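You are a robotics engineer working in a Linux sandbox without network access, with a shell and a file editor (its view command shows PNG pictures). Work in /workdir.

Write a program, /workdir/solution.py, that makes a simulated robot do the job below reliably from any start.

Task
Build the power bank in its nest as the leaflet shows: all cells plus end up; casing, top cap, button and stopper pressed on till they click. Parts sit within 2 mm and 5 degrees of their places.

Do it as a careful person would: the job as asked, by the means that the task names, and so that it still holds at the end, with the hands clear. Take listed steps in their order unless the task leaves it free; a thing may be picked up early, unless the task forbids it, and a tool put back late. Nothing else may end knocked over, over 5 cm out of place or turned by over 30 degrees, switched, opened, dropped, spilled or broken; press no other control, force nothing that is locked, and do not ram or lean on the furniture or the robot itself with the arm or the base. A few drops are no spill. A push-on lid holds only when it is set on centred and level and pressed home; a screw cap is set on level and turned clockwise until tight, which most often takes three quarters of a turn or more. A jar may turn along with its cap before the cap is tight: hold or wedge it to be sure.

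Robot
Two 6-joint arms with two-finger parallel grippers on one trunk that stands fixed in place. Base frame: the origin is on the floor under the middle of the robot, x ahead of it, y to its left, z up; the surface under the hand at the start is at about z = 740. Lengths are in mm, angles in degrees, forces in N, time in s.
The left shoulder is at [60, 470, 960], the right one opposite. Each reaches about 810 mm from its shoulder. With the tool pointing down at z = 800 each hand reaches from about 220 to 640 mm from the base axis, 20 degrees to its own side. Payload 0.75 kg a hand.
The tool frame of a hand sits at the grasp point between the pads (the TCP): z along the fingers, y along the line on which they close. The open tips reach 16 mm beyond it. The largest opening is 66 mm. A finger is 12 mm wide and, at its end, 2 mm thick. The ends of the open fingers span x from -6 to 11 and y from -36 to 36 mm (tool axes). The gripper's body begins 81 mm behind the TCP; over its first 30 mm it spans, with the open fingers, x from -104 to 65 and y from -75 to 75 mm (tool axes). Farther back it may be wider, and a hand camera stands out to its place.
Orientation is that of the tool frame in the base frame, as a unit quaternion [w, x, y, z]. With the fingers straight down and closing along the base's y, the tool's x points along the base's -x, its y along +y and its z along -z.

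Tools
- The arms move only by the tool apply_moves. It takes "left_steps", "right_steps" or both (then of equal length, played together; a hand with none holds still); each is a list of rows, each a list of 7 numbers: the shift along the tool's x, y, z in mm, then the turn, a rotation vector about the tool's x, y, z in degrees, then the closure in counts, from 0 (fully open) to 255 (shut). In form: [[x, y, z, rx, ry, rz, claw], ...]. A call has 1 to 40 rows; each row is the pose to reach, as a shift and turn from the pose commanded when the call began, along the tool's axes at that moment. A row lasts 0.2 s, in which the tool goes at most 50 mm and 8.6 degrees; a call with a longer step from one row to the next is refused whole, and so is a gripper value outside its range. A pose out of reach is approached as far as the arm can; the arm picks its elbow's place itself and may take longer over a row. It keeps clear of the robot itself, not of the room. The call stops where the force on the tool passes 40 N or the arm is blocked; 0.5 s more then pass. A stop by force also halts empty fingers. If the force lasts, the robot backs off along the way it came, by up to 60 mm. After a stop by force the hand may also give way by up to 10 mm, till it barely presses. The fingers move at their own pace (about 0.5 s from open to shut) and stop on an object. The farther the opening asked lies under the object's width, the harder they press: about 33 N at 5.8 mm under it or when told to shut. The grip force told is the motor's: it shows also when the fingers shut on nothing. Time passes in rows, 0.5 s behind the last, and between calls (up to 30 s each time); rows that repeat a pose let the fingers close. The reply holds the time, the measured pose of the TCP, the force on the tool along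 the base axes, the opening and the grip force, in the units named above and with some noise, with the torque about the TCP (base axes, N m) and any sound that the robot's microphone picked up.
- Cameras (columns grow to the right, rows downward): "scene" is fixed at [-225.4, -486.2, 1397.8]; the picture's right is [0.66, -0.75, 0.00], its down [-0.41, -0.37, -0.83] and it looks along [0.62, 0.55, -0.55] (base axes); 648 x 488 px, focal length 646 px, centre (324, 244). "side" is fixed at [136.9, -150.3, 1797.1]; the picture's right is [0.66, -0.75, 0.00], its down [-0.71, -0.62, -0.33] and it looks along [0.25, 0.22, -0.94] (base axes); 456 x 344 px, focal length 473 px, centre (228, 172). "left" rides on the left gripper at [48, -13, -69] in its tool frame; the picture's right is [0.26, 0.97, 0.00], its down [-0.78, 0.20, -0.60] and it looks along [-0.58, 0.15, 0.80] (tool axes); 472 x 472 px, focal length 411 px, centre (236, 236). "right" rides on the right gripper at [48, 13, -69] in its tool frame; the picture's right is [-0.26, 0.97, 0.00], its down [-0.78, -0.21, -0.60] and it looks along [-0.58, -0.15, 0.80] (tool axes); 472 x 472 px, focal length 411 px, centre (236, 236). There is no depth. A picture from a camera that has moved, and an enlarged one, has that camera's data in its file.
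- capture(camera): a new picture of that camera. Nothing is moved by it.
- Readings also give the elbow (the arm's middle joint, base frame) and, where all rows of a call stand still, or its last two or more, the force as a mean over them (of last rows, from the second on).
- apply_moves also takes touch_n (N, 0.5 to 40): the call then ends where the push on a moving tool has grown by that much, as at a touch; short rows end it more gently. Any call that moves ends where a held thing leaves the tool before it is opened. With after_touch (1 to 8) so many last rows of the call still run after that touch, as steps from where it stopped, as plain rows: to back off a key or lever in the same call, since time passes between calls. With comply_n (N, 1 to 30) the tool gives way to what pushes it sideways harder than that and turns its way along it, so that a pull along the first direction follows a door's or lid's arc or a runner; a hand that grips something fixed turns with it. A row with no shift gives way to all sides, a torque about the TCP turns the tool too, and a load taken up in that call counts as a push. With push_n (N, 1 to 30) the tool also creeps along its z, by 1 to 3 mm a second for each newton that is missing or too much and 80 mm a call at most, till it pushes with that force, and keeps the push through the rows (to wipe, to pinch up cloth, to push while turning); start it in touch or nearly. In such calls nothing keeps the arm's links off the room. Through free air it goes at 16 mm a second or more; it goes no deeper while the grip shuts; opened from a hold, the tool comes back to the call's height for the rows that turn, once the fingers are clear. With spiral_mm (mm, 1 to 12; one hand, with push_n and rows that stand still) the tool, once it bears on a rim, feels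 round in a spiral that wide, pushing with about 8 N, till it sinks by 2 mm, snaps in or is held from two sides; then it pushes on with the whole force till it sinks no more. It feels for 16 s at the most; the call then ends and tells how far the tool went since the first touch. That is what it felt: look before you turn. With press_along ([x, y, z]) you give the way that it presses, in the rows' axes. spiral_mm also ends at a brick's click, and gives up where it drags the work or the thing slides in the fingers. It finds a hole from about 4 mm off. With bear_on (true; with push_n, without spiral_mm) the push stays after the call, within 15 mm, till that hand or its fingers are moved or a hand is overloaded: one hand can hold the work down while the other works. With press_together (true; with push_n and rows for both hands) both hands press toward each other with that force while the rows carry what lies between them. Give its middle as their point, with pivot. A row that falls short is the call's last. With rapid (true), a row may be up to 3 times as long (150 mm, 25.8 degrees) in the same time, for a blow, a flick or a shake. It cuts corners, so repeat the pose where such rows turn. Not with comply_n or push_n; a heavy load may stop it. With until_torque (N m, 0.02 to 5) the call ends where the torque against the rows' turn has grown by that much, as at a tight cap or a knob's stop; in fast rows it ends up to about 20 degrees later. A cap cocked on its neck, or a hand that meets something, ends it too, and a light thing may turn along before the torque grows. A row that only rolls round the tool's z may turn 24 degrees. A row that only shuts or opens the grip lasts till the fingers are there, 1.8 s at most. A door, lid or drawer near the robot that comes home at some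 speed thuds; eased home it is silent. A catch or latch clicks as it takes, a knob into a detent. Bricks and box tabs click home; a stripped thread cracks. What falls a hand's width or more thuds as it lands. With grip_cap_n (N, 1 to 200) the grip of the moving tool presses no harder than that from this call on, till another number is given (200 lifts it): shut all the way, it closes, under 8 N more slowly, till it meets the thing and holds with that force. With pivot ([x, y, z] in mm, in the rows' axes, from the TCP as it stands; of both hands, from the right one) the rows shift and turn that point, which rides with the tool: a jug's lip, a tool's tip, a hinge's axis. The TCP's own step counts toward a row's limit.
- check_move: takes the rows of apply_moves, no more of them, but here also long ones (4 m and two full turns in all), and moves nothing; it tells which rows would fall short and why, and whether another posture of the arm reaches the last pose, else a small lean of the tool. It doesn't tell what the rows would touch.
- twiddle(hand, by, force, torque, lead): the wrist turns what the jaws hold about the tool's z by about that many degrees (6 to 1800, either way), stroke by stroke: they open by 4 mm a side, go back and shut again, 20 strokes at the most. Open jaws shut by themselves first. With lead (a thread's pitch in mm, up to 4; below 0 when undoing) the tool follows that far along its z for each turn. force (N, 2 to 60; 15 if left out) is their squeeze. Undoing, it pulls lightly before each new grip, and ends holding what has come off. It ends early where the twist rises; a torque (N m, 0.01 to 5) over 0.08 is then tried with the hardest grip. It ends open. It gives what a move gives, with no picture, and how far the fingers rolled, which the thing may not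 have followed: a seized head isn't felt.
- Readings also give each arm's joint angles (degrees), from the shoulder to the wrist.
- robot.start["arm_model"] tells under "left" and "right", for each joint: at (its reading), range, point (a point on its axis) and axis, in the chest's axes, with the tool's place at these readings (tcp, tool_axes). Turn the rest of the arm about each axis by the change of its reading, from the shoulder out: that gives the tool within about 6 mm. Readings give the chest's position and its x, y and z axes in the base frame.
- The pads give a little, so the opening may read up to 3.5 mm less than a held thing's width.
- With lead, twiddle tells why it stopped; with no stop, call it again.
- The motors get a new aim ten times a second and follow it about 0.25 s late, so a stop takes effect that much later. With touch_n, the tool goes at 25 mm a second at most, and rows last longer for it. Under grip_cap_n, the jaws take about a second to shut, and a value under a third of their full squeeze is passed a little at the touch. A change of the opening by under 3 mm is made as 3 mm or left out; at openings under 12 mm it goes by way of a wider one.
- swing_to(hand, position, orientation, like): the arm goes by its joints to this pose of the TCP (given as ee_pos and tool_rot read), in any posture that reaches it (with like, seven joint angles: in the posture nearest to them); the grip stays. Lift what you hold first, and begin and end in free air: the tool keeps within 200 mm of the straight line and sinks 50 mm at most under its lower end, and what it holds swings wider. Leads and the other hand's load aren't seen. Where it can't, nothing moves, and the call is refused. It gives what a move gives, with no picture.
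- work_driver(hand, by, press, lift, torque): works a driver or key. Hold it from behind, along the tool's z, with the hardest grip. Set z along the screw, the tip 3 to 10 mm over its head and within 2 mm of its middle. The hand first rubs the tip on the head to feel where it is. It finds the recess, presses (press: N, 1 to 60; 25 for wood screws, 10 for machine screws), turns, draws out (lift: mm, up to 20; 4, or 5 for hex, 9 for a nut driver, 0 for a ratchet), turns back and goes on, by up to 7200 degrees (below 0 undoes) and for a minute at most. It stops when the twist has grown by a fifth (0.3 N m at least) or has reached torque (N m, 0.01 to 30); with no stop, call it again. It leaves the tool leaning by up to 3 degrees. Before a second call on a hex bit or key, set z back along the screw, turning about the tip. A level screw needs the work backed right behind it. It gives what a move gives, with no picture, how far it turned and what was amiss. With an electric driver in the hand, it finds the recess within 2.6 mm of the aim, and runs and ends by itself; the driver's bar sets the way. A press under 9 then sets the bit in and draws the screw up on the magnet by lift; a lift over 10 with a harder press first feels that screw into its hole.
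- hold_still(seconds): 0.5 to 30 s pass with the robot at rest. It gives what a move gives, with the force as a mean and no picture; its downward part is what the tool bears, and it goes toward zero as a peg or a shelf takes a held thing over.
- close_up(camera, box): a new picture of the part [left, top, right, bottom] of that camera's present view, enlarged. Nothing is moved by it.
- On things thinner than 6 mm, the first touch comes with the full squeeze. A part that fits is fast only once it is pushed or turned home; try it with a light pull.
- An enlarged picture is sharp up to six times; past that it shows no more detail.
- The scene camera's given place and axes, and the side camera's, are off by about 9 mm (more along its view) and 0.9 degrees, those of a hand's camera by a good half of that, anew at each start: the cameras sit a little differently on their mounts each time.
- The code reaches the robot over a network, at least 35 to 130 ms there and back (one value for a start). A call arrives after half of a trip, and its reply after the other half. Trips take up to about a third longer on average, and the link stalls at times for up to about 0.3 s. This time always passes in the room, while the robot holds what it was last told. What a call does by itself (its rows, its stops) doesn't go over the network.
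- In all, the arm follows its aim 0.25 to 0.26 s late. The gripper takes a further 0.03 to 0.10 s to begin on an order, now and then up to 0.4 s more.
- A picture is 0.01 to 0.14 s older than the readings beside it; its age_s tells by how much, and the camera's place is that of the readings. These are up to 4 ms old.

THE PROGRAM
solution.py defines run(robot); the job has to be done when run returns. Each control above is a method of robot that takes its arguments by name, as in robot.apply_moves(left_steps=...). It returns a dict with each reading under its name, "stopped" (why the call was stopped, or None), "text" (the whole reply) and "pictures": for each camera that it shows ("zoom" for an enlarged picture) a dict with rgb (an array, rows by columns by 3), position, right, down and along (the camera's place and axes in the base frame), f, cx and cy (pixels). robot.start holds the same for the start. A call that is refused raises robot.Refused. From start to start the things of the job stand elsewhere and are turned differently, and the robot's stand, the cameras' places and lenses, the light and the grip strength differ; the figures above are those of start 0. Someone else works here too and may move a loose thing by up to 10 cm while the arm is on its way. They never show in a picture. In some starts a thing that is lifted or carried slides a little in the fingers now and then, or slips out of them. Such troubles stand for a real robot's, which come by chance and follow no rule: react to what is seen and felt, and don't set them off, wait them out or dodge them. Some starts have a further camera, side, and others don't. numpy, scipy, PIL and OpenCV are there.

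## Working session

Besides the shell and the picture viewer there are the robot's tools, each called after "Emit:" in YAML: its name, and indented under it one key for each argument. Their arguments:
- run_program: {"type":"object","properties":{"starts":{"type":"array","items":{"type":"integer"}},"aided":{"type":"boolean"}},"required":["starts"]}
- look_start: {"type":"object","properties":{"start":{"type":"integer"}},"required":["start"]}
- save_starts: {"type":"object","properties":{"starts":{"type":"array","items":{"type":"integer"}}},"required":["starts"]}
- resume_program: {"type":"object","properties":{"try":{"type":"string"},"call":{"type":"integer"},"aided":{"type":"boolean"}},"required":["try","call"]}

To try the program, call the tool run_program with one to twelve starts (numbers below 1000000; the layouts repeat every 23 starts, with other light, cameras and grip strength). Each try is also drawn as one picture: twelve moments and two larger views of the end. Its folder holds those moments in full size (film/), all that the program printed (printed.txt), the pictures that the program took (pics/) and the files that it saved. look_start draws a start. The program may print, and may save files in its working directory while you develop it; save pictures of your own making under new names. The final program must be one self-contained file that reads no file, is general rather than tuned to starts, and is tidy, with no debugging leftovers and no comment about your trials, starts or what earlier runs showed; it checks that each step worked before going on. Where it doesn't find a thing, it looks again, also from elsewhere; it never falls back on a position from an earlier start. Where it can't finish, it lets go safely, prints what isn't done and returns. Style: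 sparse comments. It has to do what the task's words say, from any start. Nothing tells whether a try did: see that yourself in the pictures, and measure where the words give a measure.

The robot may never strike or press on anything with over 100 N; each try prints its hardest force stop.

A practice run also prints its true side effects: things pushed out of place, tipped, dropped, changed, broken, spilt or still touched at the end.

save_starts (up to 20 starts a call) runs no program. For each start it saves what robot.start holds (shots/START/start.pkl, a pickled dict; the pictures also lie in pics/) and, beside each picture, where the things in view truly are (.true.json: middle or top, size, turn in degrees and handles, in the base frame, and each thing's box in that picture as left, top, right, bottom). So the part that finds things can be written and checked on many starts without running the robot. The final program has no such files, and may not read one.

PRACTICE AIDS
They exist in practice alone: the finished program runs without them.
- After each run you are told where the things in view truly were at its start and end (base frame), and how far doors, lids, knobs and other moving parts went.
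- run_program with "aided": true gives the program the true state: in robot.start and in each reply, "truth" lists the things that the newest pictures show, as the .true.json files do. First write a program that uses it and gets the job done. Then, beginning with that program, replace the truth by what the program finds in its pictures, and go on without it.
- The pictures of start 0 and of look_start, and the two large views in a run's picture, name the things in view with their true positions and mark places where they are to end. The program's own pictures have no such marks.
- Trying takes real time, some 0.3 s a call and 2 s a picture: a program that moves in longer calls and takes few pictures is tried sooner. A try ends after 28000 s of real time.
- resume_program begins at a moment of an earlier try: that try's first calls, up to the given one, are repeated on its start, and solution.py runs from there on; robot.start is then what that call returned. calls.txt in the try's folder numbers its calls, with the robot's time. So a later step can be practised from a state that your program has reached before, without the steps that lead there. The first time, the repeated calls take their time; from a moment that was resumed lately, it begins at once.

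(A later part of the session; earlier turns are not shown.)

View /workdir/runs/040_start223/film.png

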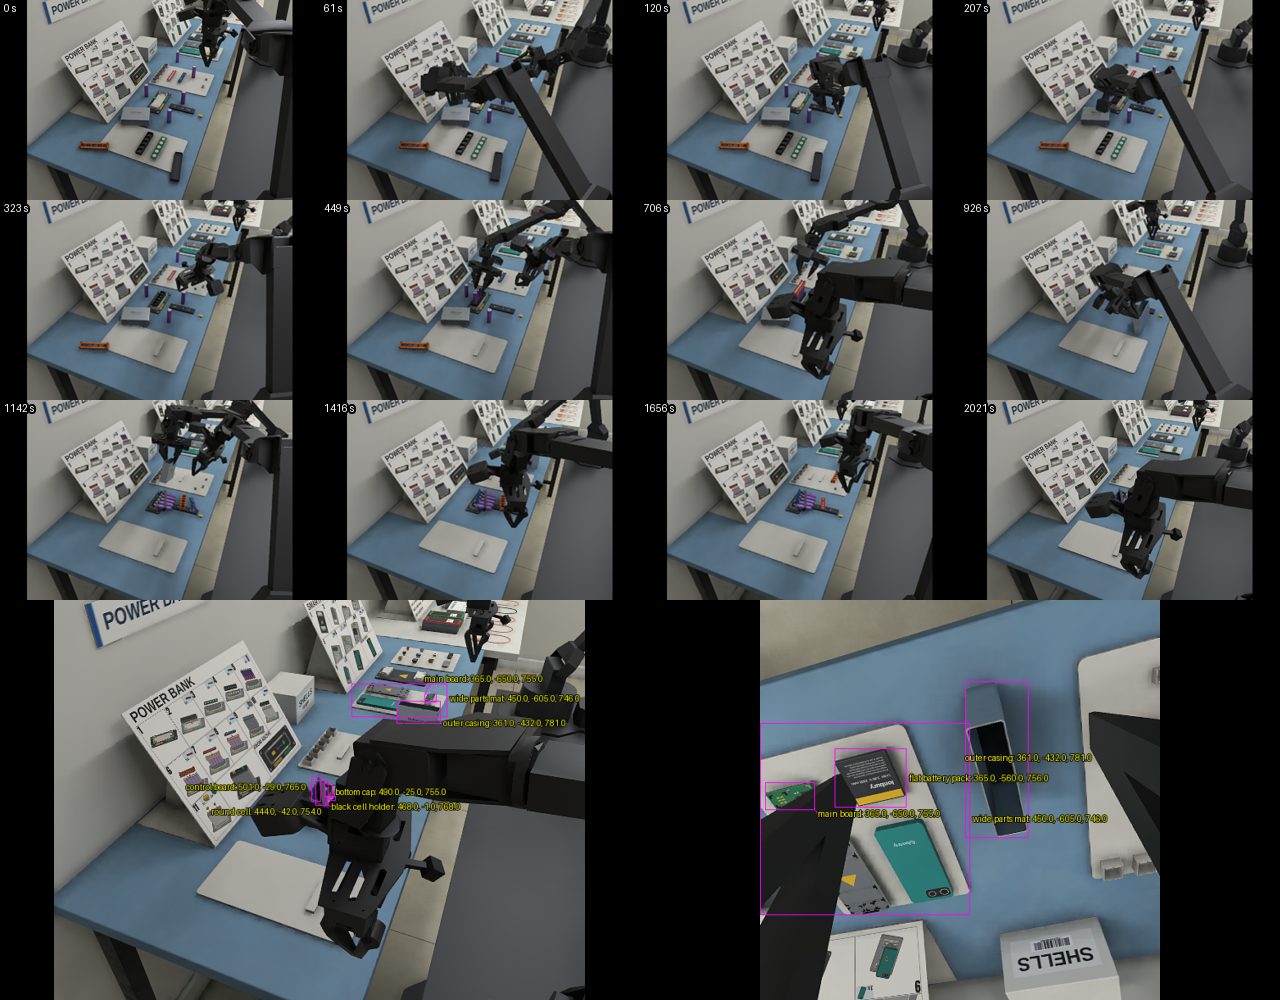

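View /workdir/runs/040_start215/film.png

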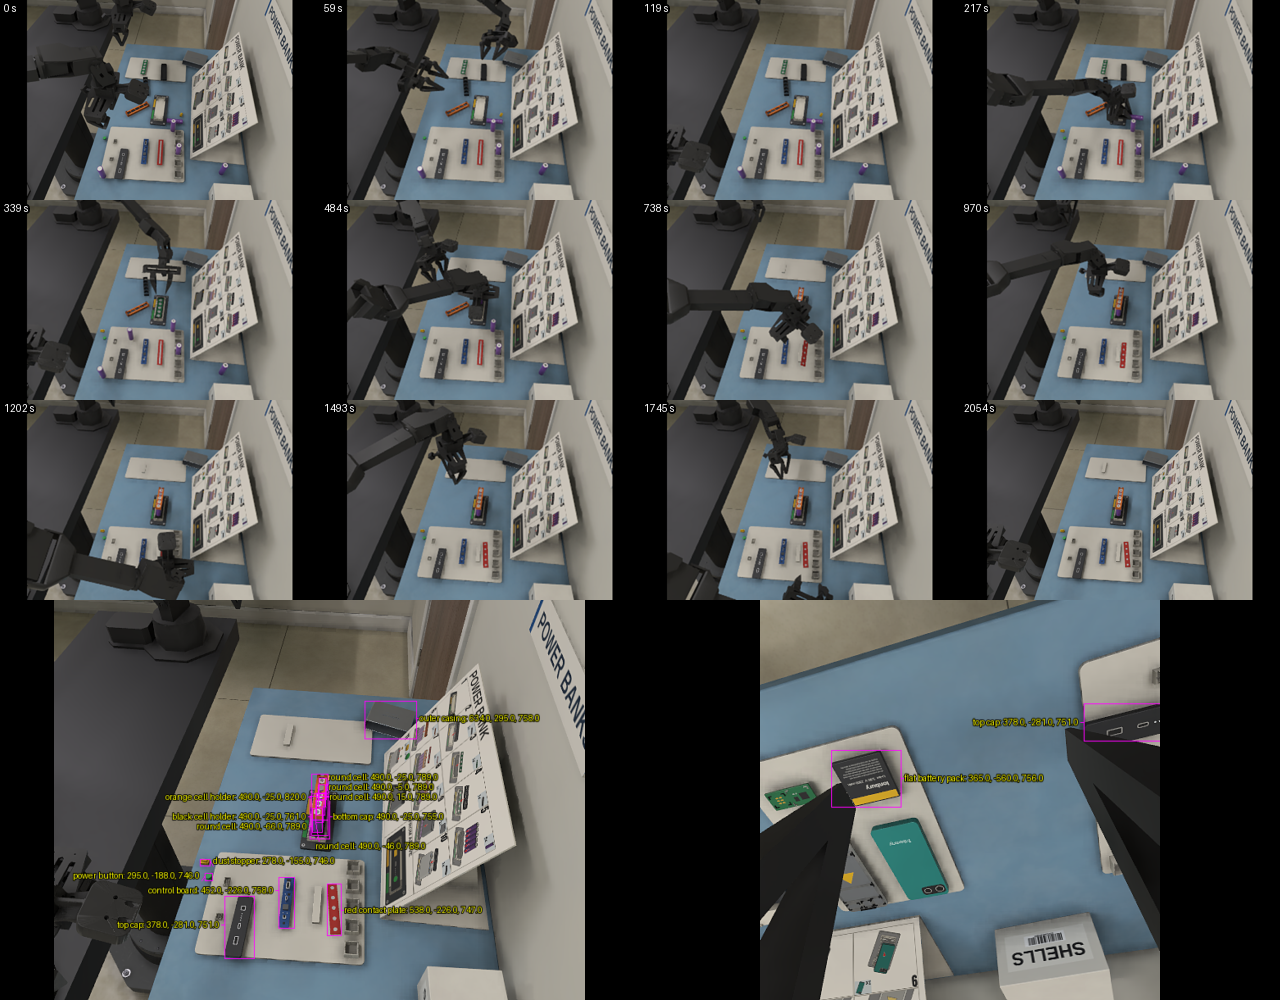

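```bash
cd /workdir; cat src/l_work.py | head -700
```

```text
# ---------------------------------------------------------------- the steps of the leaflet

# A rim that a part meets at some height over its seat: the play there along and across the nest,
# how hard the part may be rubbed about on it, and whose rim it is.
Gate = collections.namedtuple('Gate', 'height play rub guide', defaults=(0, None))


class Step:
    """A part, what it goes on, its seat there, the gates on the way and how far off its seat it can sit.

    The fingertips can land at the height rim over the seat; the part may then still be spare too high.
    A flat part goes in at a slope (a turn about its own axes), one end or one long edge first.
    On its way down a part tends to drift so far toward the back.
    """

    def __init__(self, kind, base, seat, gates, loose=(0.35, 0.35), rim=-99, spare=0, slope=(0, 0, 0), drift=0, clicks=False):
        self.kind, self.base, self.seat, self.gates, self.loose = kind, base, pose(seat), gates, loose
        self.rim, self.spare, self.slope, self.drift, self.clicks = rim, spare, np.array(slope, float), drift, clicks


STEPS = [
    Step('bottom cap', 'nest', (0, 0, 0), [Gate(8.7, (0.6, 1.0), 4.5)], (0.5, 1.2)),
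    Step('green plate', 'bottom cap', (0, 0, 4), [Gate(7, (1.0, 0.3))], rim=7, spare=2, slope=(0, 9, 0)),
    Step('black holder', 'bottom cap', (0, 0, 5.6), [Gate(5.4, (0.45, 0.45), 4.5)], rim=5.4, spare=1.5),
    *[Step('cell', 'black holder', (k * PITCH, 0, 0.8), [Gate(11.2, (0.6, 0.6))], (0.65, 0.65), drift=0.3) for k in range(-2, 3)],
    Step('orange holder', 'black holder', (0, 0, 56.1), [Gate(9.1, (0.7, 0.7), 2.2, 'cell')], (0.65, 0.65)),
    Step('red plate', 'orange holder', (0, 0, 10.25), [Gate(4.75, (0.55, 1.3))], rim=0, spare=4.6, slope=(14, 0, 0)),
    Step('board', 'orange holder', (0, 0, 11.85), [Gate(3.15, (0.55, 1.3))], slope=(12, 0, 0)),
    Step('casing', 'bottom cap', (0, 0, 4), [Gate(73, (0.8, 0.8), 0, 'orange holder'), Gate(13.6, (0.9, 0.9), 7.5, 'black holder'),
                                             Gate(7, (0.7, 0.7), 7.5)], (0.2, 0.2), clicks=True),
    Step('top cap', 'casing', (0, 0, 76.8), [Gate(5.2, (0.55, 0.55), 4.5)], (0.2, 0.2), rim=5.2, spare=2.2, clicks=True),
    Step('button', 'top cap', (32, 0, 5.15), [Gate(4.9, (0.6, 0.6), 3)], rim=4.85, spare=2.2, clicks=True),
    Step('stopper', 'top cap', (-28, 0, 4.8), [Gate(5.2, (0.6, 0.6), 3)], rim=5.2, spare=2.2, clicks=True),
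]
INSET = 2.5  # how far inside its gate the lower side of a sloping part comes down
PUSHES, RUBS = (8, 15, 22, 28, 33), (1.5, 2.2, 3, 4.5, 6, 7.5)
# Where a gate may truly be, from where the pictures have it.
BIASES = 0.3 * np.array(list(itertools.product(range(-8, 9), repeat=2)))


def sloped(kind, T, slope):
    """The pose T with one side raised, the other still on its level."""
    R = rot(slope)
    return T @ pose(np.abs(R[2, :2]) @ SHAPES[kind].hi[:2] * EZ, R)


def backed(T, distance):
    return T @ pose((0, 0, -distance))


def passing(offsets, play):
    """How likely a part at each of the offsets is to pass a gate, for each bias."""
    return np.exp(-0.5 * norm((offsets[:, None] - BIASES) / play) ** 2)


def feet_of(mesh):
    """The corners of a long part's underside, or the middle of a short one's."""
    return np.array([(x * mesh.hi[0], y * mesh.hi[1], 0) for x, y in CORNERS]) if mesh.hi[0] > 45 else np.zeros((1, 3))


class Stack:
    """How the parts built in, the arms and the load stand to the nest, from all pictures of one step.

    Each has a nudge about a common origin; a part's nudge also moves what it carries, an arm's is its trim.
    """

    LOAD = -3

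    def __init__(self, job, origin):
        self.job, self.origin, self.things, self.seen_from = job, pose(origin), [job.nest, *job.built], {}
        self.home, count = [thing.T for thing in self.things], len(self.things) + 3
        self.links, self.mean, self.cov = np.eye(count), np.zeros((count, 6)), np.eye(6 * count).reshape(count, 6, count, 6) * 1e-4
        for k, thing in enumerate(job.built, 1):
            self.links[k] += self.links[self.things.index(job.part(thing.step.base))]
            along, across = thing.step.loose
            self.cov[k, :, k] = self.here(thing.T, (along, across, 0.45 if thing.kind == 'top cap' else 0.15), (0.3, 0.15, 0.8 * across))
        self.free = self.cov.copy()

    def here(self, T, shift, turn):
        """The covariance about the origin for a doubt along and about the axes of T."""
        A = np.c_[np.eye(6, 3), twists(T[:3, 3], np.eye(3), self.origin[:3, 3])]
        return A @ spread(shift, turn, T[:3, :3]) @ A.T

    def number(self, arm):
        return self.job.arms.index(arm) - 2

    def motion(self, nudge):
        return nudged(self.origin, nudge) @ inv(self.origin)

    def motion_of(self, things):
        return self.motion(np.mean([self.links[self.things.index(thing)] @ self.mean for thing in things], 0))

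    def place(self, nudges, shots=()):
        for thing, home, nudge in zip(self.things, self.home, self.links @ nudges):
            thing.T = self.motion(nudge) @ home
        for arm in self.job.arms:
            arm.trim = self.motion(nudges[self.number(arm)])
        for shot in shots:
            shot.place()

    def jog(self, arm):
        """A touch may have shifted the parts within their play, and bent the arm."""
        self.cov += 0.4 * self.free
        self.cov[self.number(arm), :, self.number(arm)] += spread(0.45, 0.1)

    def loosen(self):
        """Forgets how the parts lie within their play."""
        self.mean[:self.LOAD] = 0
        self.cov += 3 * self.free

    def search(self, shots, guides):
        """A first guess of the nudges that are still in much doubt, one after the other."""
        nudges = self.mean.copy()
        tasks = [(self.number(shot.arm), things, [shot], share)
                 for shot in shots for things, share in ((self.things, 1), (self.things[:1], 0.3))]
        for k in sorted({*range(1, len(self.things))[:1], *map(self.things.index, guides)} - {0}):
            tasks.append((k, list(itertools.compress(self.things, self.links[:, k])), shots, 1))
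        self.place(nudges, shots)
        for k, things, some, share in tasks:
            cov = self.cov[k, :, k] * share
            if cov[0, 0] + cov[1, 1] > 0.3:
                group = [(thing.mesh, inv(self.origin) @ thing.T) for thing in things]
                fit = Fit(some, group, self.origin, cov, self.job.hiding(things, some), count=400, rounds=3)
                nudges[k] += np.sign(k) * gap(fit.T, self.origin)
                self.place(nudges, shots)
        return nudges

    def look(self, shots, guides):
        """Takes in new shots; tells for each edge point of the guides and the last part how well it was found."""
        for shot in shots:
            doubt = min(0.05 + 0.08 * np.abs(shot.q - self.seen_from.get(shot.arm, np.inf)).max(), 1.5)
            self.cov[self.number(shot.arm), :, self.number(shot.arm)] += spread((doubt, doubt, doubt / 2), doubt / 5)
            self.seen_from[shot.arm] = shot.q
        nudges, things, links = self.search(shots, guides), list(self.things), self.links.copy()
        holder = next((arm for arm in self.job.arms if arm.load), None)
        if holder:
            self.job.sight_load(holder, shots)
            things.append(holder.load)
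            links[self.LOAD, self.number(holder)] = 1
            self.cov[self.LOAD] = self.cov[:, :, self.LOAD] = 0
            self.cov[self.LOAD, :, self.LOAD] = self.here(holder.tool(), (0.6, 0.4, 0.6), (1, 0.7, 0.5))
        prior = np.linalg.inv(self.cov.reshape(nudges.size, -1))
        for _ in range(2):
            rows = []
            for shot in shots:
                others = [*self.job.hiding(things, [shot]), *shot.fingers()]
                X, u, n, steps, body = visible_edges(shot, [thing.body() for thing in things], others, 1600)
                if len(X):
                    moves = links[body] - self.links[self.number(shot.arm)]
                    J = moves[:, :, None] * edge_jacobian(shot, X, n, self.origin[:3, 3])[:, None]
                    rows.append((J.reshape(len(X), -1), *edge_candidates(shot, u, n, steps, 4), body))
            if not rows:
                raise Trouble('the nest is out of sight')
            J, offset, score, body = (np.concatenate(x) for x in zip(*rows))
            step, found, H = match_edges(J, offset, score, np.zeros(nudges.size), prior, (nudges - self.mean).ravel(),
                                         (1.6, 1.2, 0.9, 0.7, 0.6), 0.12)
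            nudges += step.reshape(-1, 6)
            self.place(nudges, shots)
            if holder:
                holder.load.T = self.motion(step.reshape(-1, 6)[self.LOAD]) @ holder.tool() @ holder.grasp
                holder.grasp = inv(holder.tool()) @ holder.load.T
        nudges[self.LOAD] = 0
        self.mean, self.cov = nudges, np.linalg.inv(prior + H).reshape(self.cov.shape)
        return found[np.isin(body, [things.index(thing) for thing in (*guides, self.things[-1])])]


class Seating:
    """Sees to it that a part which lies at its seat is all the way in."""

    def __init__(self, job, step, thing):
        self.job, self.rig, self.step, self.thing = job, job.rig, step, thing
        self.place, self.axes, self.gate = job.seat(step), job.nest.T[:3, :3], step.gates[0]
        self.stack, self.corners = Stack(job, self.place[:3, 3] + self.gate.height * EZ), feet_of(thing.mesh)
        self.arm = self.watcher = self.sight = None
        job.clicks = min(job.clicks, job.rig.clicks)

    def guides(self):
        """The things that make up the present gate."""
        return [thing for thing in self.stack.things if thing.kind == (self.gate.guide or self.step.base)]

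    def guided(self, T):
        """A planned pose, moved as the guides have turned out to lie."""
        return self.stack.motion_of(self.guides()) @ T

    def scene(self):
        T = self.arm.tool() @ self.arm.grasp if self.arm.load else self.thing.T
        return np.r_[box_of(*self.job.part(self.step.base).body()), box_of(self.thing.mesh, T)]

    def look(self, arm=None, clear=False):
        """Looks with the working hand and the watching hand, or with one hand alone; clear: nothing touches the stack."""
        shots = [self.rig.shot(arm or self.arm)]
        if self.watcher and not arm:
            shots.append(self.rig.shot(self.watcher, self.scene()))
        for _ in range(2):
            found = self.stack.look(shots, self.guides())
            if len(shots) < 2 or len(found) < 100 or found.mean() > 0.12:
                return shots
            self.stack.loosen()
        if clear:
            raise Lost('the %s is not in its place' % self.guides()[0].kind)
        return shots

    def clicked(self):
        return self.step.clicks and self.rig.clicks > self.job.clicks

    def press(self, arm, point, forces=PUSHES):
        """Pushes down harder and harder till there is a click, then eases off."""
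        start = arm.tool()
        with contextlib.suppress(Trouble):
            for force in forces:
                self.rig.bear(arm, shifted(start, (arm.tool() - start)[2, 3] * EZ), point, force)
                if self.clicked():
                    break
        self.rig.bear(arm, arm.tool(), point, 3)

    def fingertip(self, X):
        cost, *way = self.job.fingertip([X], self.axes, Room(self.job.heights(), np.full(EXTENT, TABLE, np.float32)))
        if not np.isfinite(cost):
            raise Trouble('out of reach')
        return way

    def poise(self, X):
        """Brings the shut fingertips of a hand just over the point X; tells the arm and the point on it that will touch."""
        job, (arm, T, point) = self.job, self.fingertip(X)
        job.hover(arm, T)
        self.look(arm)
        job.poise(arm, T, point)
        self.stack.jog(arm)
        return arm, point

    def seen(self):
        """Where the part lies now that it is let go, and how far its corners are from their places."""
        job, thing, shots = self.job, self.thing, self.look()
        seat = min(twins_of(thing.kind, self.guided(self.place)), key=lambda T: norm(gap(T, thing.T)[3:]))
        best = job.refit(thing, shots, spread((1.2, 1.2, 0.4), (0.5, 0.5, 1)), seat)
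        high, (length, width, _) = self.step.gates[-1].height, thing.mesh.hi
        tilts = [about(axis, sign * min(np.degrees(high / size / 2), 20)) for axis, size in ((0, width), (1, length)) for sign in (-1, 1)]
        for askew in [pose(high * EZ), *(pose(high / 2 * EZ, R) for R in tilts if length > 45)]:
            fit = job.refit(thing, shots, spread(1.5, (3, 1.5, 1.5), self.axes), seat @ askew)
            if fit.score > best.score + 0.04:
                best = fit
        if best.score < 0.2:
            raise Lost('the %s is gone from its seat' % thing.kind)
        thing.T = best.T
        return apply(best.T, self.corners) - apply(seat, self.corners)

    def settle(self, off):
        """Nudges a part that lies on a rim toward its place, with a fingertip near its worse end."""
        ends = off.reshape(2, 2, 3).mean(1)
        worse = int(np.argmax(norm(ends)))
        normal = self.thing.T[:3, 2] * (1, 1, 0)
        way = unit(-ends[worse] * (1, 1, 0) / 2 + unit(normal) * min(norm(normal) / 0.03, 1))
        spot = apply(self.thing.T, ((2 * worse - 1) * 42, 0, 2 if self.thing.kind in PLATES else self.thing.mesh.hi[2]))
        arm, point = self.poise(spot)
        self.rig.land(arm, point)
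        self.rig.line(arm, shifted(arm.tool(), way * (norm(ends[worse, :2]) + 2.5) - EZ), 2, free=False)
        self.job.withdraw(arm)

    def call_watcher(self):
        self.watcher = self.job.watch(self.arm, self.scene())
        if self.watcher:
            self.sight = self.scene().mean(0) - (self.watcher.tool() @ self.watcher.lens())[:3, 3]

    def review(self):
        """Brings both cameras to look at the part."""
        self.arm, T, _ = self.fingertip(apply(self.thing.T, (0, 0, self.thing.mesh.hi[2])))
        self.job.look_over(self.arm, self.thing, inv(self.thing.T) @ T)
        self.call_watcher()

    def give_up(self, reason):
        """Leaves the part to be taken out again."""
        self.thing.tried, self.thing.examined = True, self.thing.kind not in SMALL
        raise Trouble('the %s %s' % (self.thing.kind, reason))

    def check(self):
        """Makes sure that the part let go lies in its seat, or ready to be pressed home."""
        limit = self.step.gates[-1].height - 1.2 if self.step.clicks else 1.8
        for nudges_left in range(3, -1, -1):
            off = self.seen()
            if off[:, 2].max() < limit or self.clicked():
                return
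            if not nudges_left or len(self.corners) == 1 or norm(off).max() > 12:
                self.give_up('is not in its seat')
            self.settle(off)
            self.review()

    def complete(self):
        if not self.clicked():
            self.check()
        for _ in range(3 * self.step.clicks):
< truncated lines 293-417 >
..., -0.5, 0), np.cross(EZ, way)))
        self.rig.push(self.arm, self.arm.tool(), self.points().mean(0), np.r_[forces, [(0, 0, 0)]] - 6 * EZ)
        self.stack.jog(self.arm)
        self.look()

    def enter(self):
        """Gets the part through the present gate, and past the last one as far down as it goes in the hand."""
        arm, rig, gate = self.arm, self.rig, self.gate
        belief, drifts = (1 + 2 * norm(BIASES) ** 2) ** -1.5, [(0, self.step.drift)]
        for _ in range(6):
            aim = BIASES[np.argmax(passing(BIASES, np.add(gate.play, 0.1)) @ belief)] - np.mean(drifts, 0)
            if self.try_gate(np.r_[aim, 0]) and (gate is not self.step.gates[-1] or self.lower()):
                return
            landed = (self.offsets() - INSET * self.uphill)[:, :2]
            belief *= 1 - 0.85 * passing(landed, gate.play).min(0)
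            drifts.append(np.clip(landed.mean(0) - aim, -0.8, 0.8))
            rig.line(arm, shifted(arm.tool(), (gate.height + 5.5 - self.height().min()) * EZ), 4, free=False)
            if gate is self.step.gates[0]:
                rig.anchor(arm)
            self.stack.jog(arm)
            self.look(clear=gate is self.step.gates[0])
            rig.line(arm, self.tool_at(gate.height + 3, INSET * self.uphill), 4)
        raise Trouble('the %s does not go in' % self.thing.kind)

    def lower(self):
        """Takes the part down in stretches, while it follows; tells whether it came far enough."""
        arm, rig, low = self.arm, self.rig, self.lowest()
        if self.step.slope[0]:
            return self.slide(min(low + 0.8, 3.3))
        if self.step.slope[1]:
            return self.line_up(max(low + 1, 2.8))
        while (height := self.height().mean()) > low + 0.6:
            if height > low + 3.5:
                rig.line(arm, self.tool_at(max(height - 5.5, low)), 3, free=False)
            else:
                rig.dip(arm, self.points().mean(0), height - low + 0.5)
            if self.height().mean() > height - 1:
                break
        if self.height().mean() > low + 1.2 and self.gate.rub and not self.step.clicks:
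            rig.bear(arm, arm.tool(), self.points().mean(0), 7)
        return self.step.clicks or self.height().mean() < low + 3.5

    def slide(self, height):
        """Moves a sloping part sideways till its lower edge has met the posts, so that it falls in when let go."""
        goal = self.tool_at(height, -1.3 * self.uphill)
        self.rig.line(self.arm, goal, 1.5, free=False)
        return self.rig.steer(self.arm, goal, self.points(), (1.5, 0.7, 1), 3, self.axes) < 4

    def line_up(self, height):
        """Brings a sloping part's lower end to the wall and its upper end over the opening, so that it falls in when let go."""
        arm, rig = self.arm, self.rig
        rig.steer(arm, self.tool_at(height, 1.5 * self.uphill), self.points(), (1, 0.45, 0.8), 3, self.axes)
        tolerance = np.where(self.leading[:, None], (0.5, 0.5, 0.9), (9, 0.35, 9))
        for tries in (6, 0, 6, 0, 6):
            if not tries:
                self.look()
            miss = rig.steer(arm, self.tool_at(height, -0.5 * self.uphill), apply(arm.grasp, self.corners), tolerance, tries, self.axes)
            if not tries and miss < 1.4:
                break
        return self.height().max() < self.gate.height - 1

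    def work(self):
        self.approach()
        for self.gate in self.step.gates:
            self.descend(self.gate.height + 3)
            self.enter()
        is_casing = self.thing.kind == 'casing'
        for _ in range(2 * is_casing):
            if not self.clicked():
                self.press(self.arm, self.points().mean(0))
        if is_casing and not self.clicked():
            raise Trouble('the casing does not click')
        self.job.let_go(self.arm, self.leg.release, push_on=is_casing)
        self.stack.jog(self.arm)
        self.complete()


# ---------------------------------------------------------------- handling the parts

# Thin plates roll out of a hard grip.
GRIPS, HARD_GRIP = {'green plate': 5, 'red plate': 5, 'board': 15}, 200
TIPS = TIP + np.outer((-0.1, 0.1), EY)
PATIENCE = 2000  # seconds after which no further attempt is begun


class Leg:
    """One carry of a part: by which arm and grasp, from which pose to which, and whether that is its seat."""

    def __init__(self, thing, arms, grasps, legs, cost):
        source, target, choice = legs[0]
        self.arm, self.grasp = arms[choice // len(grasps)], grasps[choice % len(grasps)]
        self.thing, self.cost, self.last = thing, cost, len(legs) == 1 and self.grasp.last
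        self.start, skew = source.ways[source.way[choice]]
        self.hold = inv(self.start) @ skewed(self.start @ self.grasp.T, *skew)
        self.end, self.askew = target.ways[target.way[choice]][0], norm(np.divide(skew, (9, 18))) > 1.45
        self.opening, self.release, self.failures = source.opening[choice], target.opening[choice], 0


@contextlib.contextmanager
def shunning(arm, T):
    """Makes the arm's plans avoid the tool pose T from now on if something goes wrong meanwhile."""
    try:
        yield
    except Lost:
        raise
    except Trouble:
        arm.shunned.append(T)
        raise


def holds(arm, grasp):
    return arm.width > 0.25 and -4.5 < arm.width - grasp.width < 3


def is_upset(thing):
    return thing.kind in FLAT and thing.T[2, 2] < 0.5


def squared(grasp, planned):
    """A part's pose in the tool frame, centred between the fingers and flat to them as the planned grasp has it."""
    pinch = apply(planned.T, TIP)
    R = turn_onto(grasp[:3, :3] @ planned.T[:3, 1], EY) @ grasp[:3, :3]
    return pose(apply(grasp, pinch) * (1, 0, 1) - R @ pinch, R)


def drags_of(thing, room):
    """The ways to drag a part over free ground: from where, to where, and how it then lies; a long one trails by its end."""
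    points, is_long = box_points(*zip(thing.mesh.lo, thing.mesh.hi), 15), thing.mesh.hi[0] > 45
    sunk = min(room.over(room.tight, thing.T, points), 0)
    for end, heading in itertools.product((-1, 1), range(-100, 101, 20)):
        ahead = end * (unit(thing.T[:3, 0] * (1, 1, 0)) if is_long else EX)
        start = np.r_[(thing.middle() + 40 * is_long * ahead)[:2], apply(thing.T, thing.mesh.skin)[:, 2].max()]
        for distance in range(15, 91, 15):
            turn = is_long * (heading - 2 * np.degrees(np.arctan(np.tan(np.radians(heading / 2)) * np.exp(-distance / 65))))
            stop = start + distance * about(2, heading) @ ahead
            T = pose(stop, about(2, turn)) @ pose(-start) @ thing.T
            if room.over(room.tight, T, points) < max(sunk, -8) - 2:
                break
            yield start, stop, T


class Builder(Table):

    def __init__(self, robot):
        super().__init__(robot)
        self.leg, self.stale, self.clicks, self.vain_sights = None, True, 0, []
        self.cleared, self.raked = collections.Counter(), collections.Counter()

    def part(self, kind):
        return next(thing for thing in [self.nest] + self.built if thing.kind == kind)

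    def seat(self, step):
        return self.part(step.base).T @ step.seat

    def steps_left(self):
        return [step for step in STEPS if all(thing.step is not step for thing in self.built)]

    def outlook(self, thing, without):
        """The step for a thing, its seat, and the heights of the stack and of all else when its turn has come."""
        steps, stack = self.steps_left(), list(self.built)
        own = [step for step in steps if step.kind == thing.kind]
        step = own[0 if own[0] is steps[0] else -1]
        for coming in steps[:steps.index(step) + 1]:
            stack.append(Thing(coming.kind, next(t for t in [self.nest] + stack if t.kind == coming.base).T @ coming.seat))
        gone = {earlier.kind for earlier in steps[:steps.index(step)]} - {thing.kind}
        rest = self.heights([thing, *without, *self.built, *(t for t in self.loose if t.kind in gone)])
        return step, stack[-1].T, height_map([t.body() for t in stack[:-1]]), rest

    def route(self, thing, aside=False, later=False, without=(), held=None, avoid=(), spots=16):
        """The first leg of the best way for a thing to its seat, or None.

        aside: by way of a spot on the table, away from the points to avoid; later: as it would be when its turn has come;
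        held: the leg that has it in hand.
        """
        step, seat, stack, rest = self.outlook(thing, without)
        then, grasps = np.maximum(stack, rest), list(grasps_of(thing.kind))
        now = then if later else self.heights([thing, *without])
        if held:
            T = inv(held.arm.grasp)
            grasps.append(Grasp(apply(T, TIP), T[:3, :3], 0, held.grasp.width, 0, held.grasp.last))
        slopes = (step.slope, -step.slope)[:1 + step.slope.any()]
        goal = Station([sloped(thing.kind, T, slope) for T in twins_of(thing.kind, seat) for slope in slopes])
        floor = np.maximum(stack if thing.kind == 'cell' else seat[2, 3] + step.rim - step.spare, rest).astype(np.float32)
        rate_stations(self.arms, thing.kind, grasps, [goal], Room(then, floor))
        goal.cost[~np.tile([grasp.last for grasp in grasps], 2)] = np.inf
        # As a last resort the hand goes nearer to the tall furniture than it likes to.
        snug = np.where(now > self.fixed, now, np.maximum(cv2.erode(self.fixed, disc(5)), np.minimum(self.fixed, TABLE + 25)))
        sunk = np.clip(self.fixed[cell_of(thing.T[:3, 3])] - thing.T[2, 3], 0, 2) * (thing.kind in THIN)
        stops, lying = None, twins_of(thing.kind, shifted(thing.T, sunk * EZ))
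        for skews, heights in ((SQUARE, now), (ASKEW, now), (ASKEW, snug))[:1 if held else 3]:
            start = Station(lying, skews=skews)
            rate_stations(self.arms, thing.kind, grasps, [start], Room(heights, now))
            if held:
                start.cost[:] = np.inf
                start.cost[(self.arms.index(held.arm) + 1) * len(grasps) - 1] = 0
            cost, legs = cheapest_route(start, [], goal, not aside)
            if cost > 6.5 and np.isfinite(start.cost).any():
                stops = self.stops(thing.kind, grasps, np.maximum(now, then), avoid, spots) if stops is None else stops
                cost, legs = cheapest_route(start, stops, goal, not aside)
            if legs and (cost < 10 or held or skews is ASKEW):
                return Leg(thing, self.arms, grasps, legs, cost)

    def spots(self, heights, radius, near, avoid=(), most=8):
        """Free places on the table, away from the nest, for a thing of that radius that may be turned to fit in."""
        area = self.area & (norm(GRID_POINTS - self.nest.T[:2, 3]) > 35 + 0.75 * radius)
        for X in avoid:
            area &= norm(GRID_POINTS - X[:2]) > 50
        return free_spots(heights, area, radius + 12, near, most)

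    def stops(self, kind, grasps, heights, avoid, most):
        radius = norm((SHAPES[kind].hi - SHAPES[kind].lo)[[0, 2]]) / 2 + 6
        near = self.nest.T[0, 3] - 130, self.nest.T[1, 3] / 2
        spots = self.spots(heights, radius, near, avoid, most // (1 + (kind in THIN)))
        if kind in THIN:
            # With one end over the edge of a mat, a thin plate is easy to take again.
            rims = (self.fixed > TABLE + 3) & (cv2.erode(self.fixed, disc(10)) < TABLE + 1)
            spots += free_spots(heights, self.area, 22, near, most, rims)
        stops = stations_at(kind, spots, heights)
        if stops:
            rate_stations(self.arms, kind, grasps, stops, Room(heights))
        return stops

    def in_nest(self, thing):
        return np.all(np.abs(apply(inv(self.nest.T) @ thing.T, thing.mesh.skin)[:, :2]) < (60, 20), 1).any()

    def best_leg(self, things, aside):
        """The cheapest carry of one of the things, or else of a neighbour that is in their way."""
        for spots in (16, 40):
            legs = [leg for thing in things if (leg := self.route(thing, aside, spots=spots))]
            if legs:
                return min(legs, key=lambda leg: leg.cost)
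        for thing in things:
            spacing = {other: min(norm(other.middle() - X) for X in (thing.middle(), self.nest.T[:3, 3]))
                       for other in self.loose if other is not thing and self.cleared[other.kind] < 2 * KINDS[other.kind].count}
            near = sorted(spacing, key=spacing.get)[:6]
            for blockers in [[other] for other in near] + [near]:
                freed = self.route(thing, aside, without=blockers)
                legs = [leg for other in (blockers if freed else ())
                        if (leg := self.route(other, aside=True, avoid=[thing.middle(), other.middle(), freed.end[:3, 3]]))]
                if legs:
                    leg = min(legs, key=lambda leg: leg.cost)
                    self.cleared[leg.thing.kind] += 1
                    return leg

    def choose(self):
        """What to carry next: what lies in the nest, what the stack will put out of reach, or the part whose turn it is.

        None if a part had to be raked first.
        """
        kind = self.steps_left()[0].kind
        due, inside = [t for t in self.loose if t.kind == kind], [t for t in self.loose if self.in_nest(t)]
        if not due:
            raise Lost('no %s is in sight' % kind)
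        if inside and (leg := self.best_leg(inside, len(inside) > 1 or inside[0] not in due)):
            return leg
        for thing in self.loose:
            if thing.kind != kind and not thing.can_wait:
                thing.can_wait, waiting = True, self.route(thing, later=True)
                if not waiting or waiting.cost > 8:
                    leg = self.route(thing, aside=True) if waiting else self.best_leg([thing], True)
                    if leg and (not waiting or leg.cost < waiting.cost - 0.5):
                        thing.can_wait = False
                        return None if self.rake(thing, leg) else leg
                    if self.rake(thing, waiting):
                        thing.can_wait = False
                        return None
        leg = self.best_leg(due, False)
        if self.rake(due[0], leg):
            return None
        if not leg:
            self.lose(due[0])
        return leg

    def look_over(self, arm, thing, hold):
        """Takes the arm to where it sees the whole thing, near to where it will grip it."""
        room, X = self.room(), box_of(*thing.body())
        is_long = thing.mesh.hi[0] > 45
        shifts = itertools.product((45, 60, 30) if is_long else (0, 20, -15), (0, 20, -20) if is_long else (40, -40, 25, -25), (-55, -80))
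        T = reachable(arm, shifted(thing.T @ hold @ pose(list(shifts)), 15 * EZ))
        for share in (0.85, 0.45):
            q = self.viewpoints(arm, T, X, room, share)
            if not len(q):
                q = self.viewpoints(arm, orbit(arm, thing.middle(), (140, 240), (0, 45)), X, room, share)
                q = q[np.argsort(np.abs(q - arm.joints(thing.T @ hold)).max(1))]
```

```bash
cd /workdir; sed -n 290,420p src/l_work.py
```

```text
        if not self.clicked():
            self.check()
        for _ in range(3 * self.step.clicks):
            if not self.clicked():
                presser, point = self.poise(apply(self.thing.T, (0, 0, self.thing.mesh.hi[2])))
                if self.thing.kind in SMALL:
                    self.rig.land(presser, point)
                    self.press(presser, point)
                else:
                    # Under a light push the cap would catch before it is all the way down.
                    self.press(presser, point, PUSHES[2:])
                self.job.withdraw(presser)
        if self.step.clicks and not self.clicked():
            self.give_up('does not click')

    def work(self):
        self.thing.tried = True
        self.review()
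        self.complete()

    def run(self):
        job, thing = self.job, self.thing
        try:
            self.work()
        except Trouble:
            job.vain_sights += [] if self.sight is None else [self.sight]
            raise
        finally:
            self.stack.place(0 * self.stack.mean)
        thing.T, thing.step = self.place, self.step
        job.loose.remove(thing)
        job.built.append(thing)
        job.clicks, job.vain_sights = self.rig.clicks, []


class Fitting(Seating):
    """Puts the part that an arm holds into its seat, while the other arm watches."""

    def __init__(self, job, step, leg):
        super().__init__(job, step, leg.thing)
        self.leg, self.arm = leg, leg.arm
        level = apply(leg.end, self.corners)[:, 2]
        self.leading = level < level.min() + 2
        middle = apply(leg.end, self.corners[self.leading]).mean(0)
        self.uphill = self.axes.T @ unit((leg.end[:3, 3] - middle) * (1, 1, 0)) * step.slope.any()
        self.rise = np.ptp(level)

    def tool_at(self, height, aside=(0, 0, 0)):
        """The tool pose that has the part so high over its place."""
        return self.guided(shifted(self.leg.end, height * EZ + self.axes @ aside)) @ inv(self.arm.grasp)

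    def points(self):
        """The part's leading corners in the tool frame."""
        return apply(self.arm.grasp, self.corners[self.leading])

    def offsets(self):
        """How far the leading corners are from their places, in the nest's axes."""
        return (apply(self.arm.tool(), self.points()) - apply(self.tool_at(0), self.points())) @ self.axes

    def height(self):
        return self.offsets()[:, 2]

    def lowest(self):
        """The height at which the fingertips land."""
        tips = apply(self.leg.end @ inv(self.arm.grasp), opened(FINGER_ENDS, self.leg.grasp.width))[:, 2].min()
        return max(self.place[2, 3] + self.step.rim - tips, 0)

    def approach(self):
        job, arm, rig = self.job, self.arm, self.rig
        others = [thing for thing in job.built if thing.kind == self.thing.kind]
        away = -4 * sum(np.sign(x) for thing in others if abs(x := (inv(self.place) @ thing.T)[0, 3]) < 1.5 * PITCH)
        tops = [box_of(*thing.body())[:, 2].max() - self.place[2, 3] for thing in self.stack.things if thing not in others]
        entry = max(self.gate.height, *tops)
        job.travel(arm, arm.joints(reachable(arm, self.tool_at(entry + 21, (away, -32, 0)))))
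        rig.anchor(arm)
        self.look()
        rig.line(arm, self.tool_at(entry + 17, (away, 0, 0)), 12)
        rig.line(arm, self.tool_at(entry + 7, (away / 4, 0, 0)), 5)
        self.call_watcher()
        if job.check_poles(self.thing, self.look(clear=True)):
            arm.grasp = inv(arm.tool()) @ self.thing.T
            raise Trouble('the cell is upside down')

    def descend(self, height):
        """Goes down in short stretches that keep the part on its line."""
        start = self.height().mean()
        for level in np.linspace(start, height, int(abs(start - height) / 14) + 2)[1:]:
            self.rig.line(self.arm, self.tool_at(level, INSET * self.uphill), 5, free=False)
            if level > height:
                box = apply(self.arm.grasp, box_of(self.thing.mesh, ALONE))
                self.rig.steer(self.arm, self.tool_at(level), box, (1.2, 1.2, 3), 3, self.axes)
        if start - height > 20:
            self.look()

    def try_gate(self, aside):
        """Aims the part at the gate and dips it; where it lands on the rim, feels round. Tells whether it is through."""
        arm, rig, gate = self.arm, self.rig, self.gate
        depth = max(gate.height - 3.5, self.lowest() - 0.5)
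        inside = max(gate.height - 1.9, 0.65 * gate.height + 0.35 * self.lowest())
        q = arm.joints(self.tool_at(gate.height, aside + INSET * self.uphill))
        arc = arm.motion(q, self.points()).mean(0)[:, 1]
        axes = self.axes - np.outer(EZ, arc @ self.axes / arc[2]) * (1, 1, 0)
        tolerance = np.where(self.leading[:, None], (*gate.play, 1.1), (9, 1.4, self.rise / 3.5))
        if rig.steer(arm, arm.tool(q + SHOULDER * 2.5 / arc[2]), apply(arm.grasp, self.corners), tolerance, 10, axes) > 3:
            return False
        rig.dip(arm, self.points().mean(0), self.height().mean() - depth)
        if self.height().max() > inside and gate.rub:
            middle = self.tool_at(self.height().mean(), aside)
            rig.bear(arm, middle, self.points().mean(0), 5)
            for sideways in RUBS:
                if sideways <= gate.rub and self.height().mean() > inside:
                    rig.rub(arm, middle, self.points().mean(0), 5, sideways)
        elif self.height().min() > inside:
            # A cell that bears hard on the rim of the holder tips it over.
            rig.dip(arm, self.points().mean(0), self.height().mean() - depth + 2.2 * (self.thing.kind != 'cell'))
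        self.stack.jog(arm)
        if self.thing.kind != 'cell' or self.height().max() > inside:
            self.look()
        if gate.rub and self.height().min() < inside < self.height().max():
            self.shove(gate.rub)
        return self.height().max() < inside

    def shove(self, force):
        """Pushes a part that is in with one side toward that side, so that the other drops in too."""
        X, heights = apply(self.arm.tool(), self.points()), self.height()
        way = unit(np.linalg.lstsq((X - X.mean(0))[:, :2] @ self.axes[:2, :2] / self.thing.mesh.hi[:2], -heights, rcond=None)[0])
        way = self.axes[:, :2] @ way
        forces = 1.3 * force * (way + np.outer((0, 0, 0.5, 0.5, -0.5, -0.5, 0), np.cross(EZ, way)))
        self.rig.push(self.arm, self.arm.tool(), self.points().mean(0), np.r_[forces, [(0, 0, 0)]] - 6 * EZ)
        self.stack.jog(self.arm)
        self.look()
```

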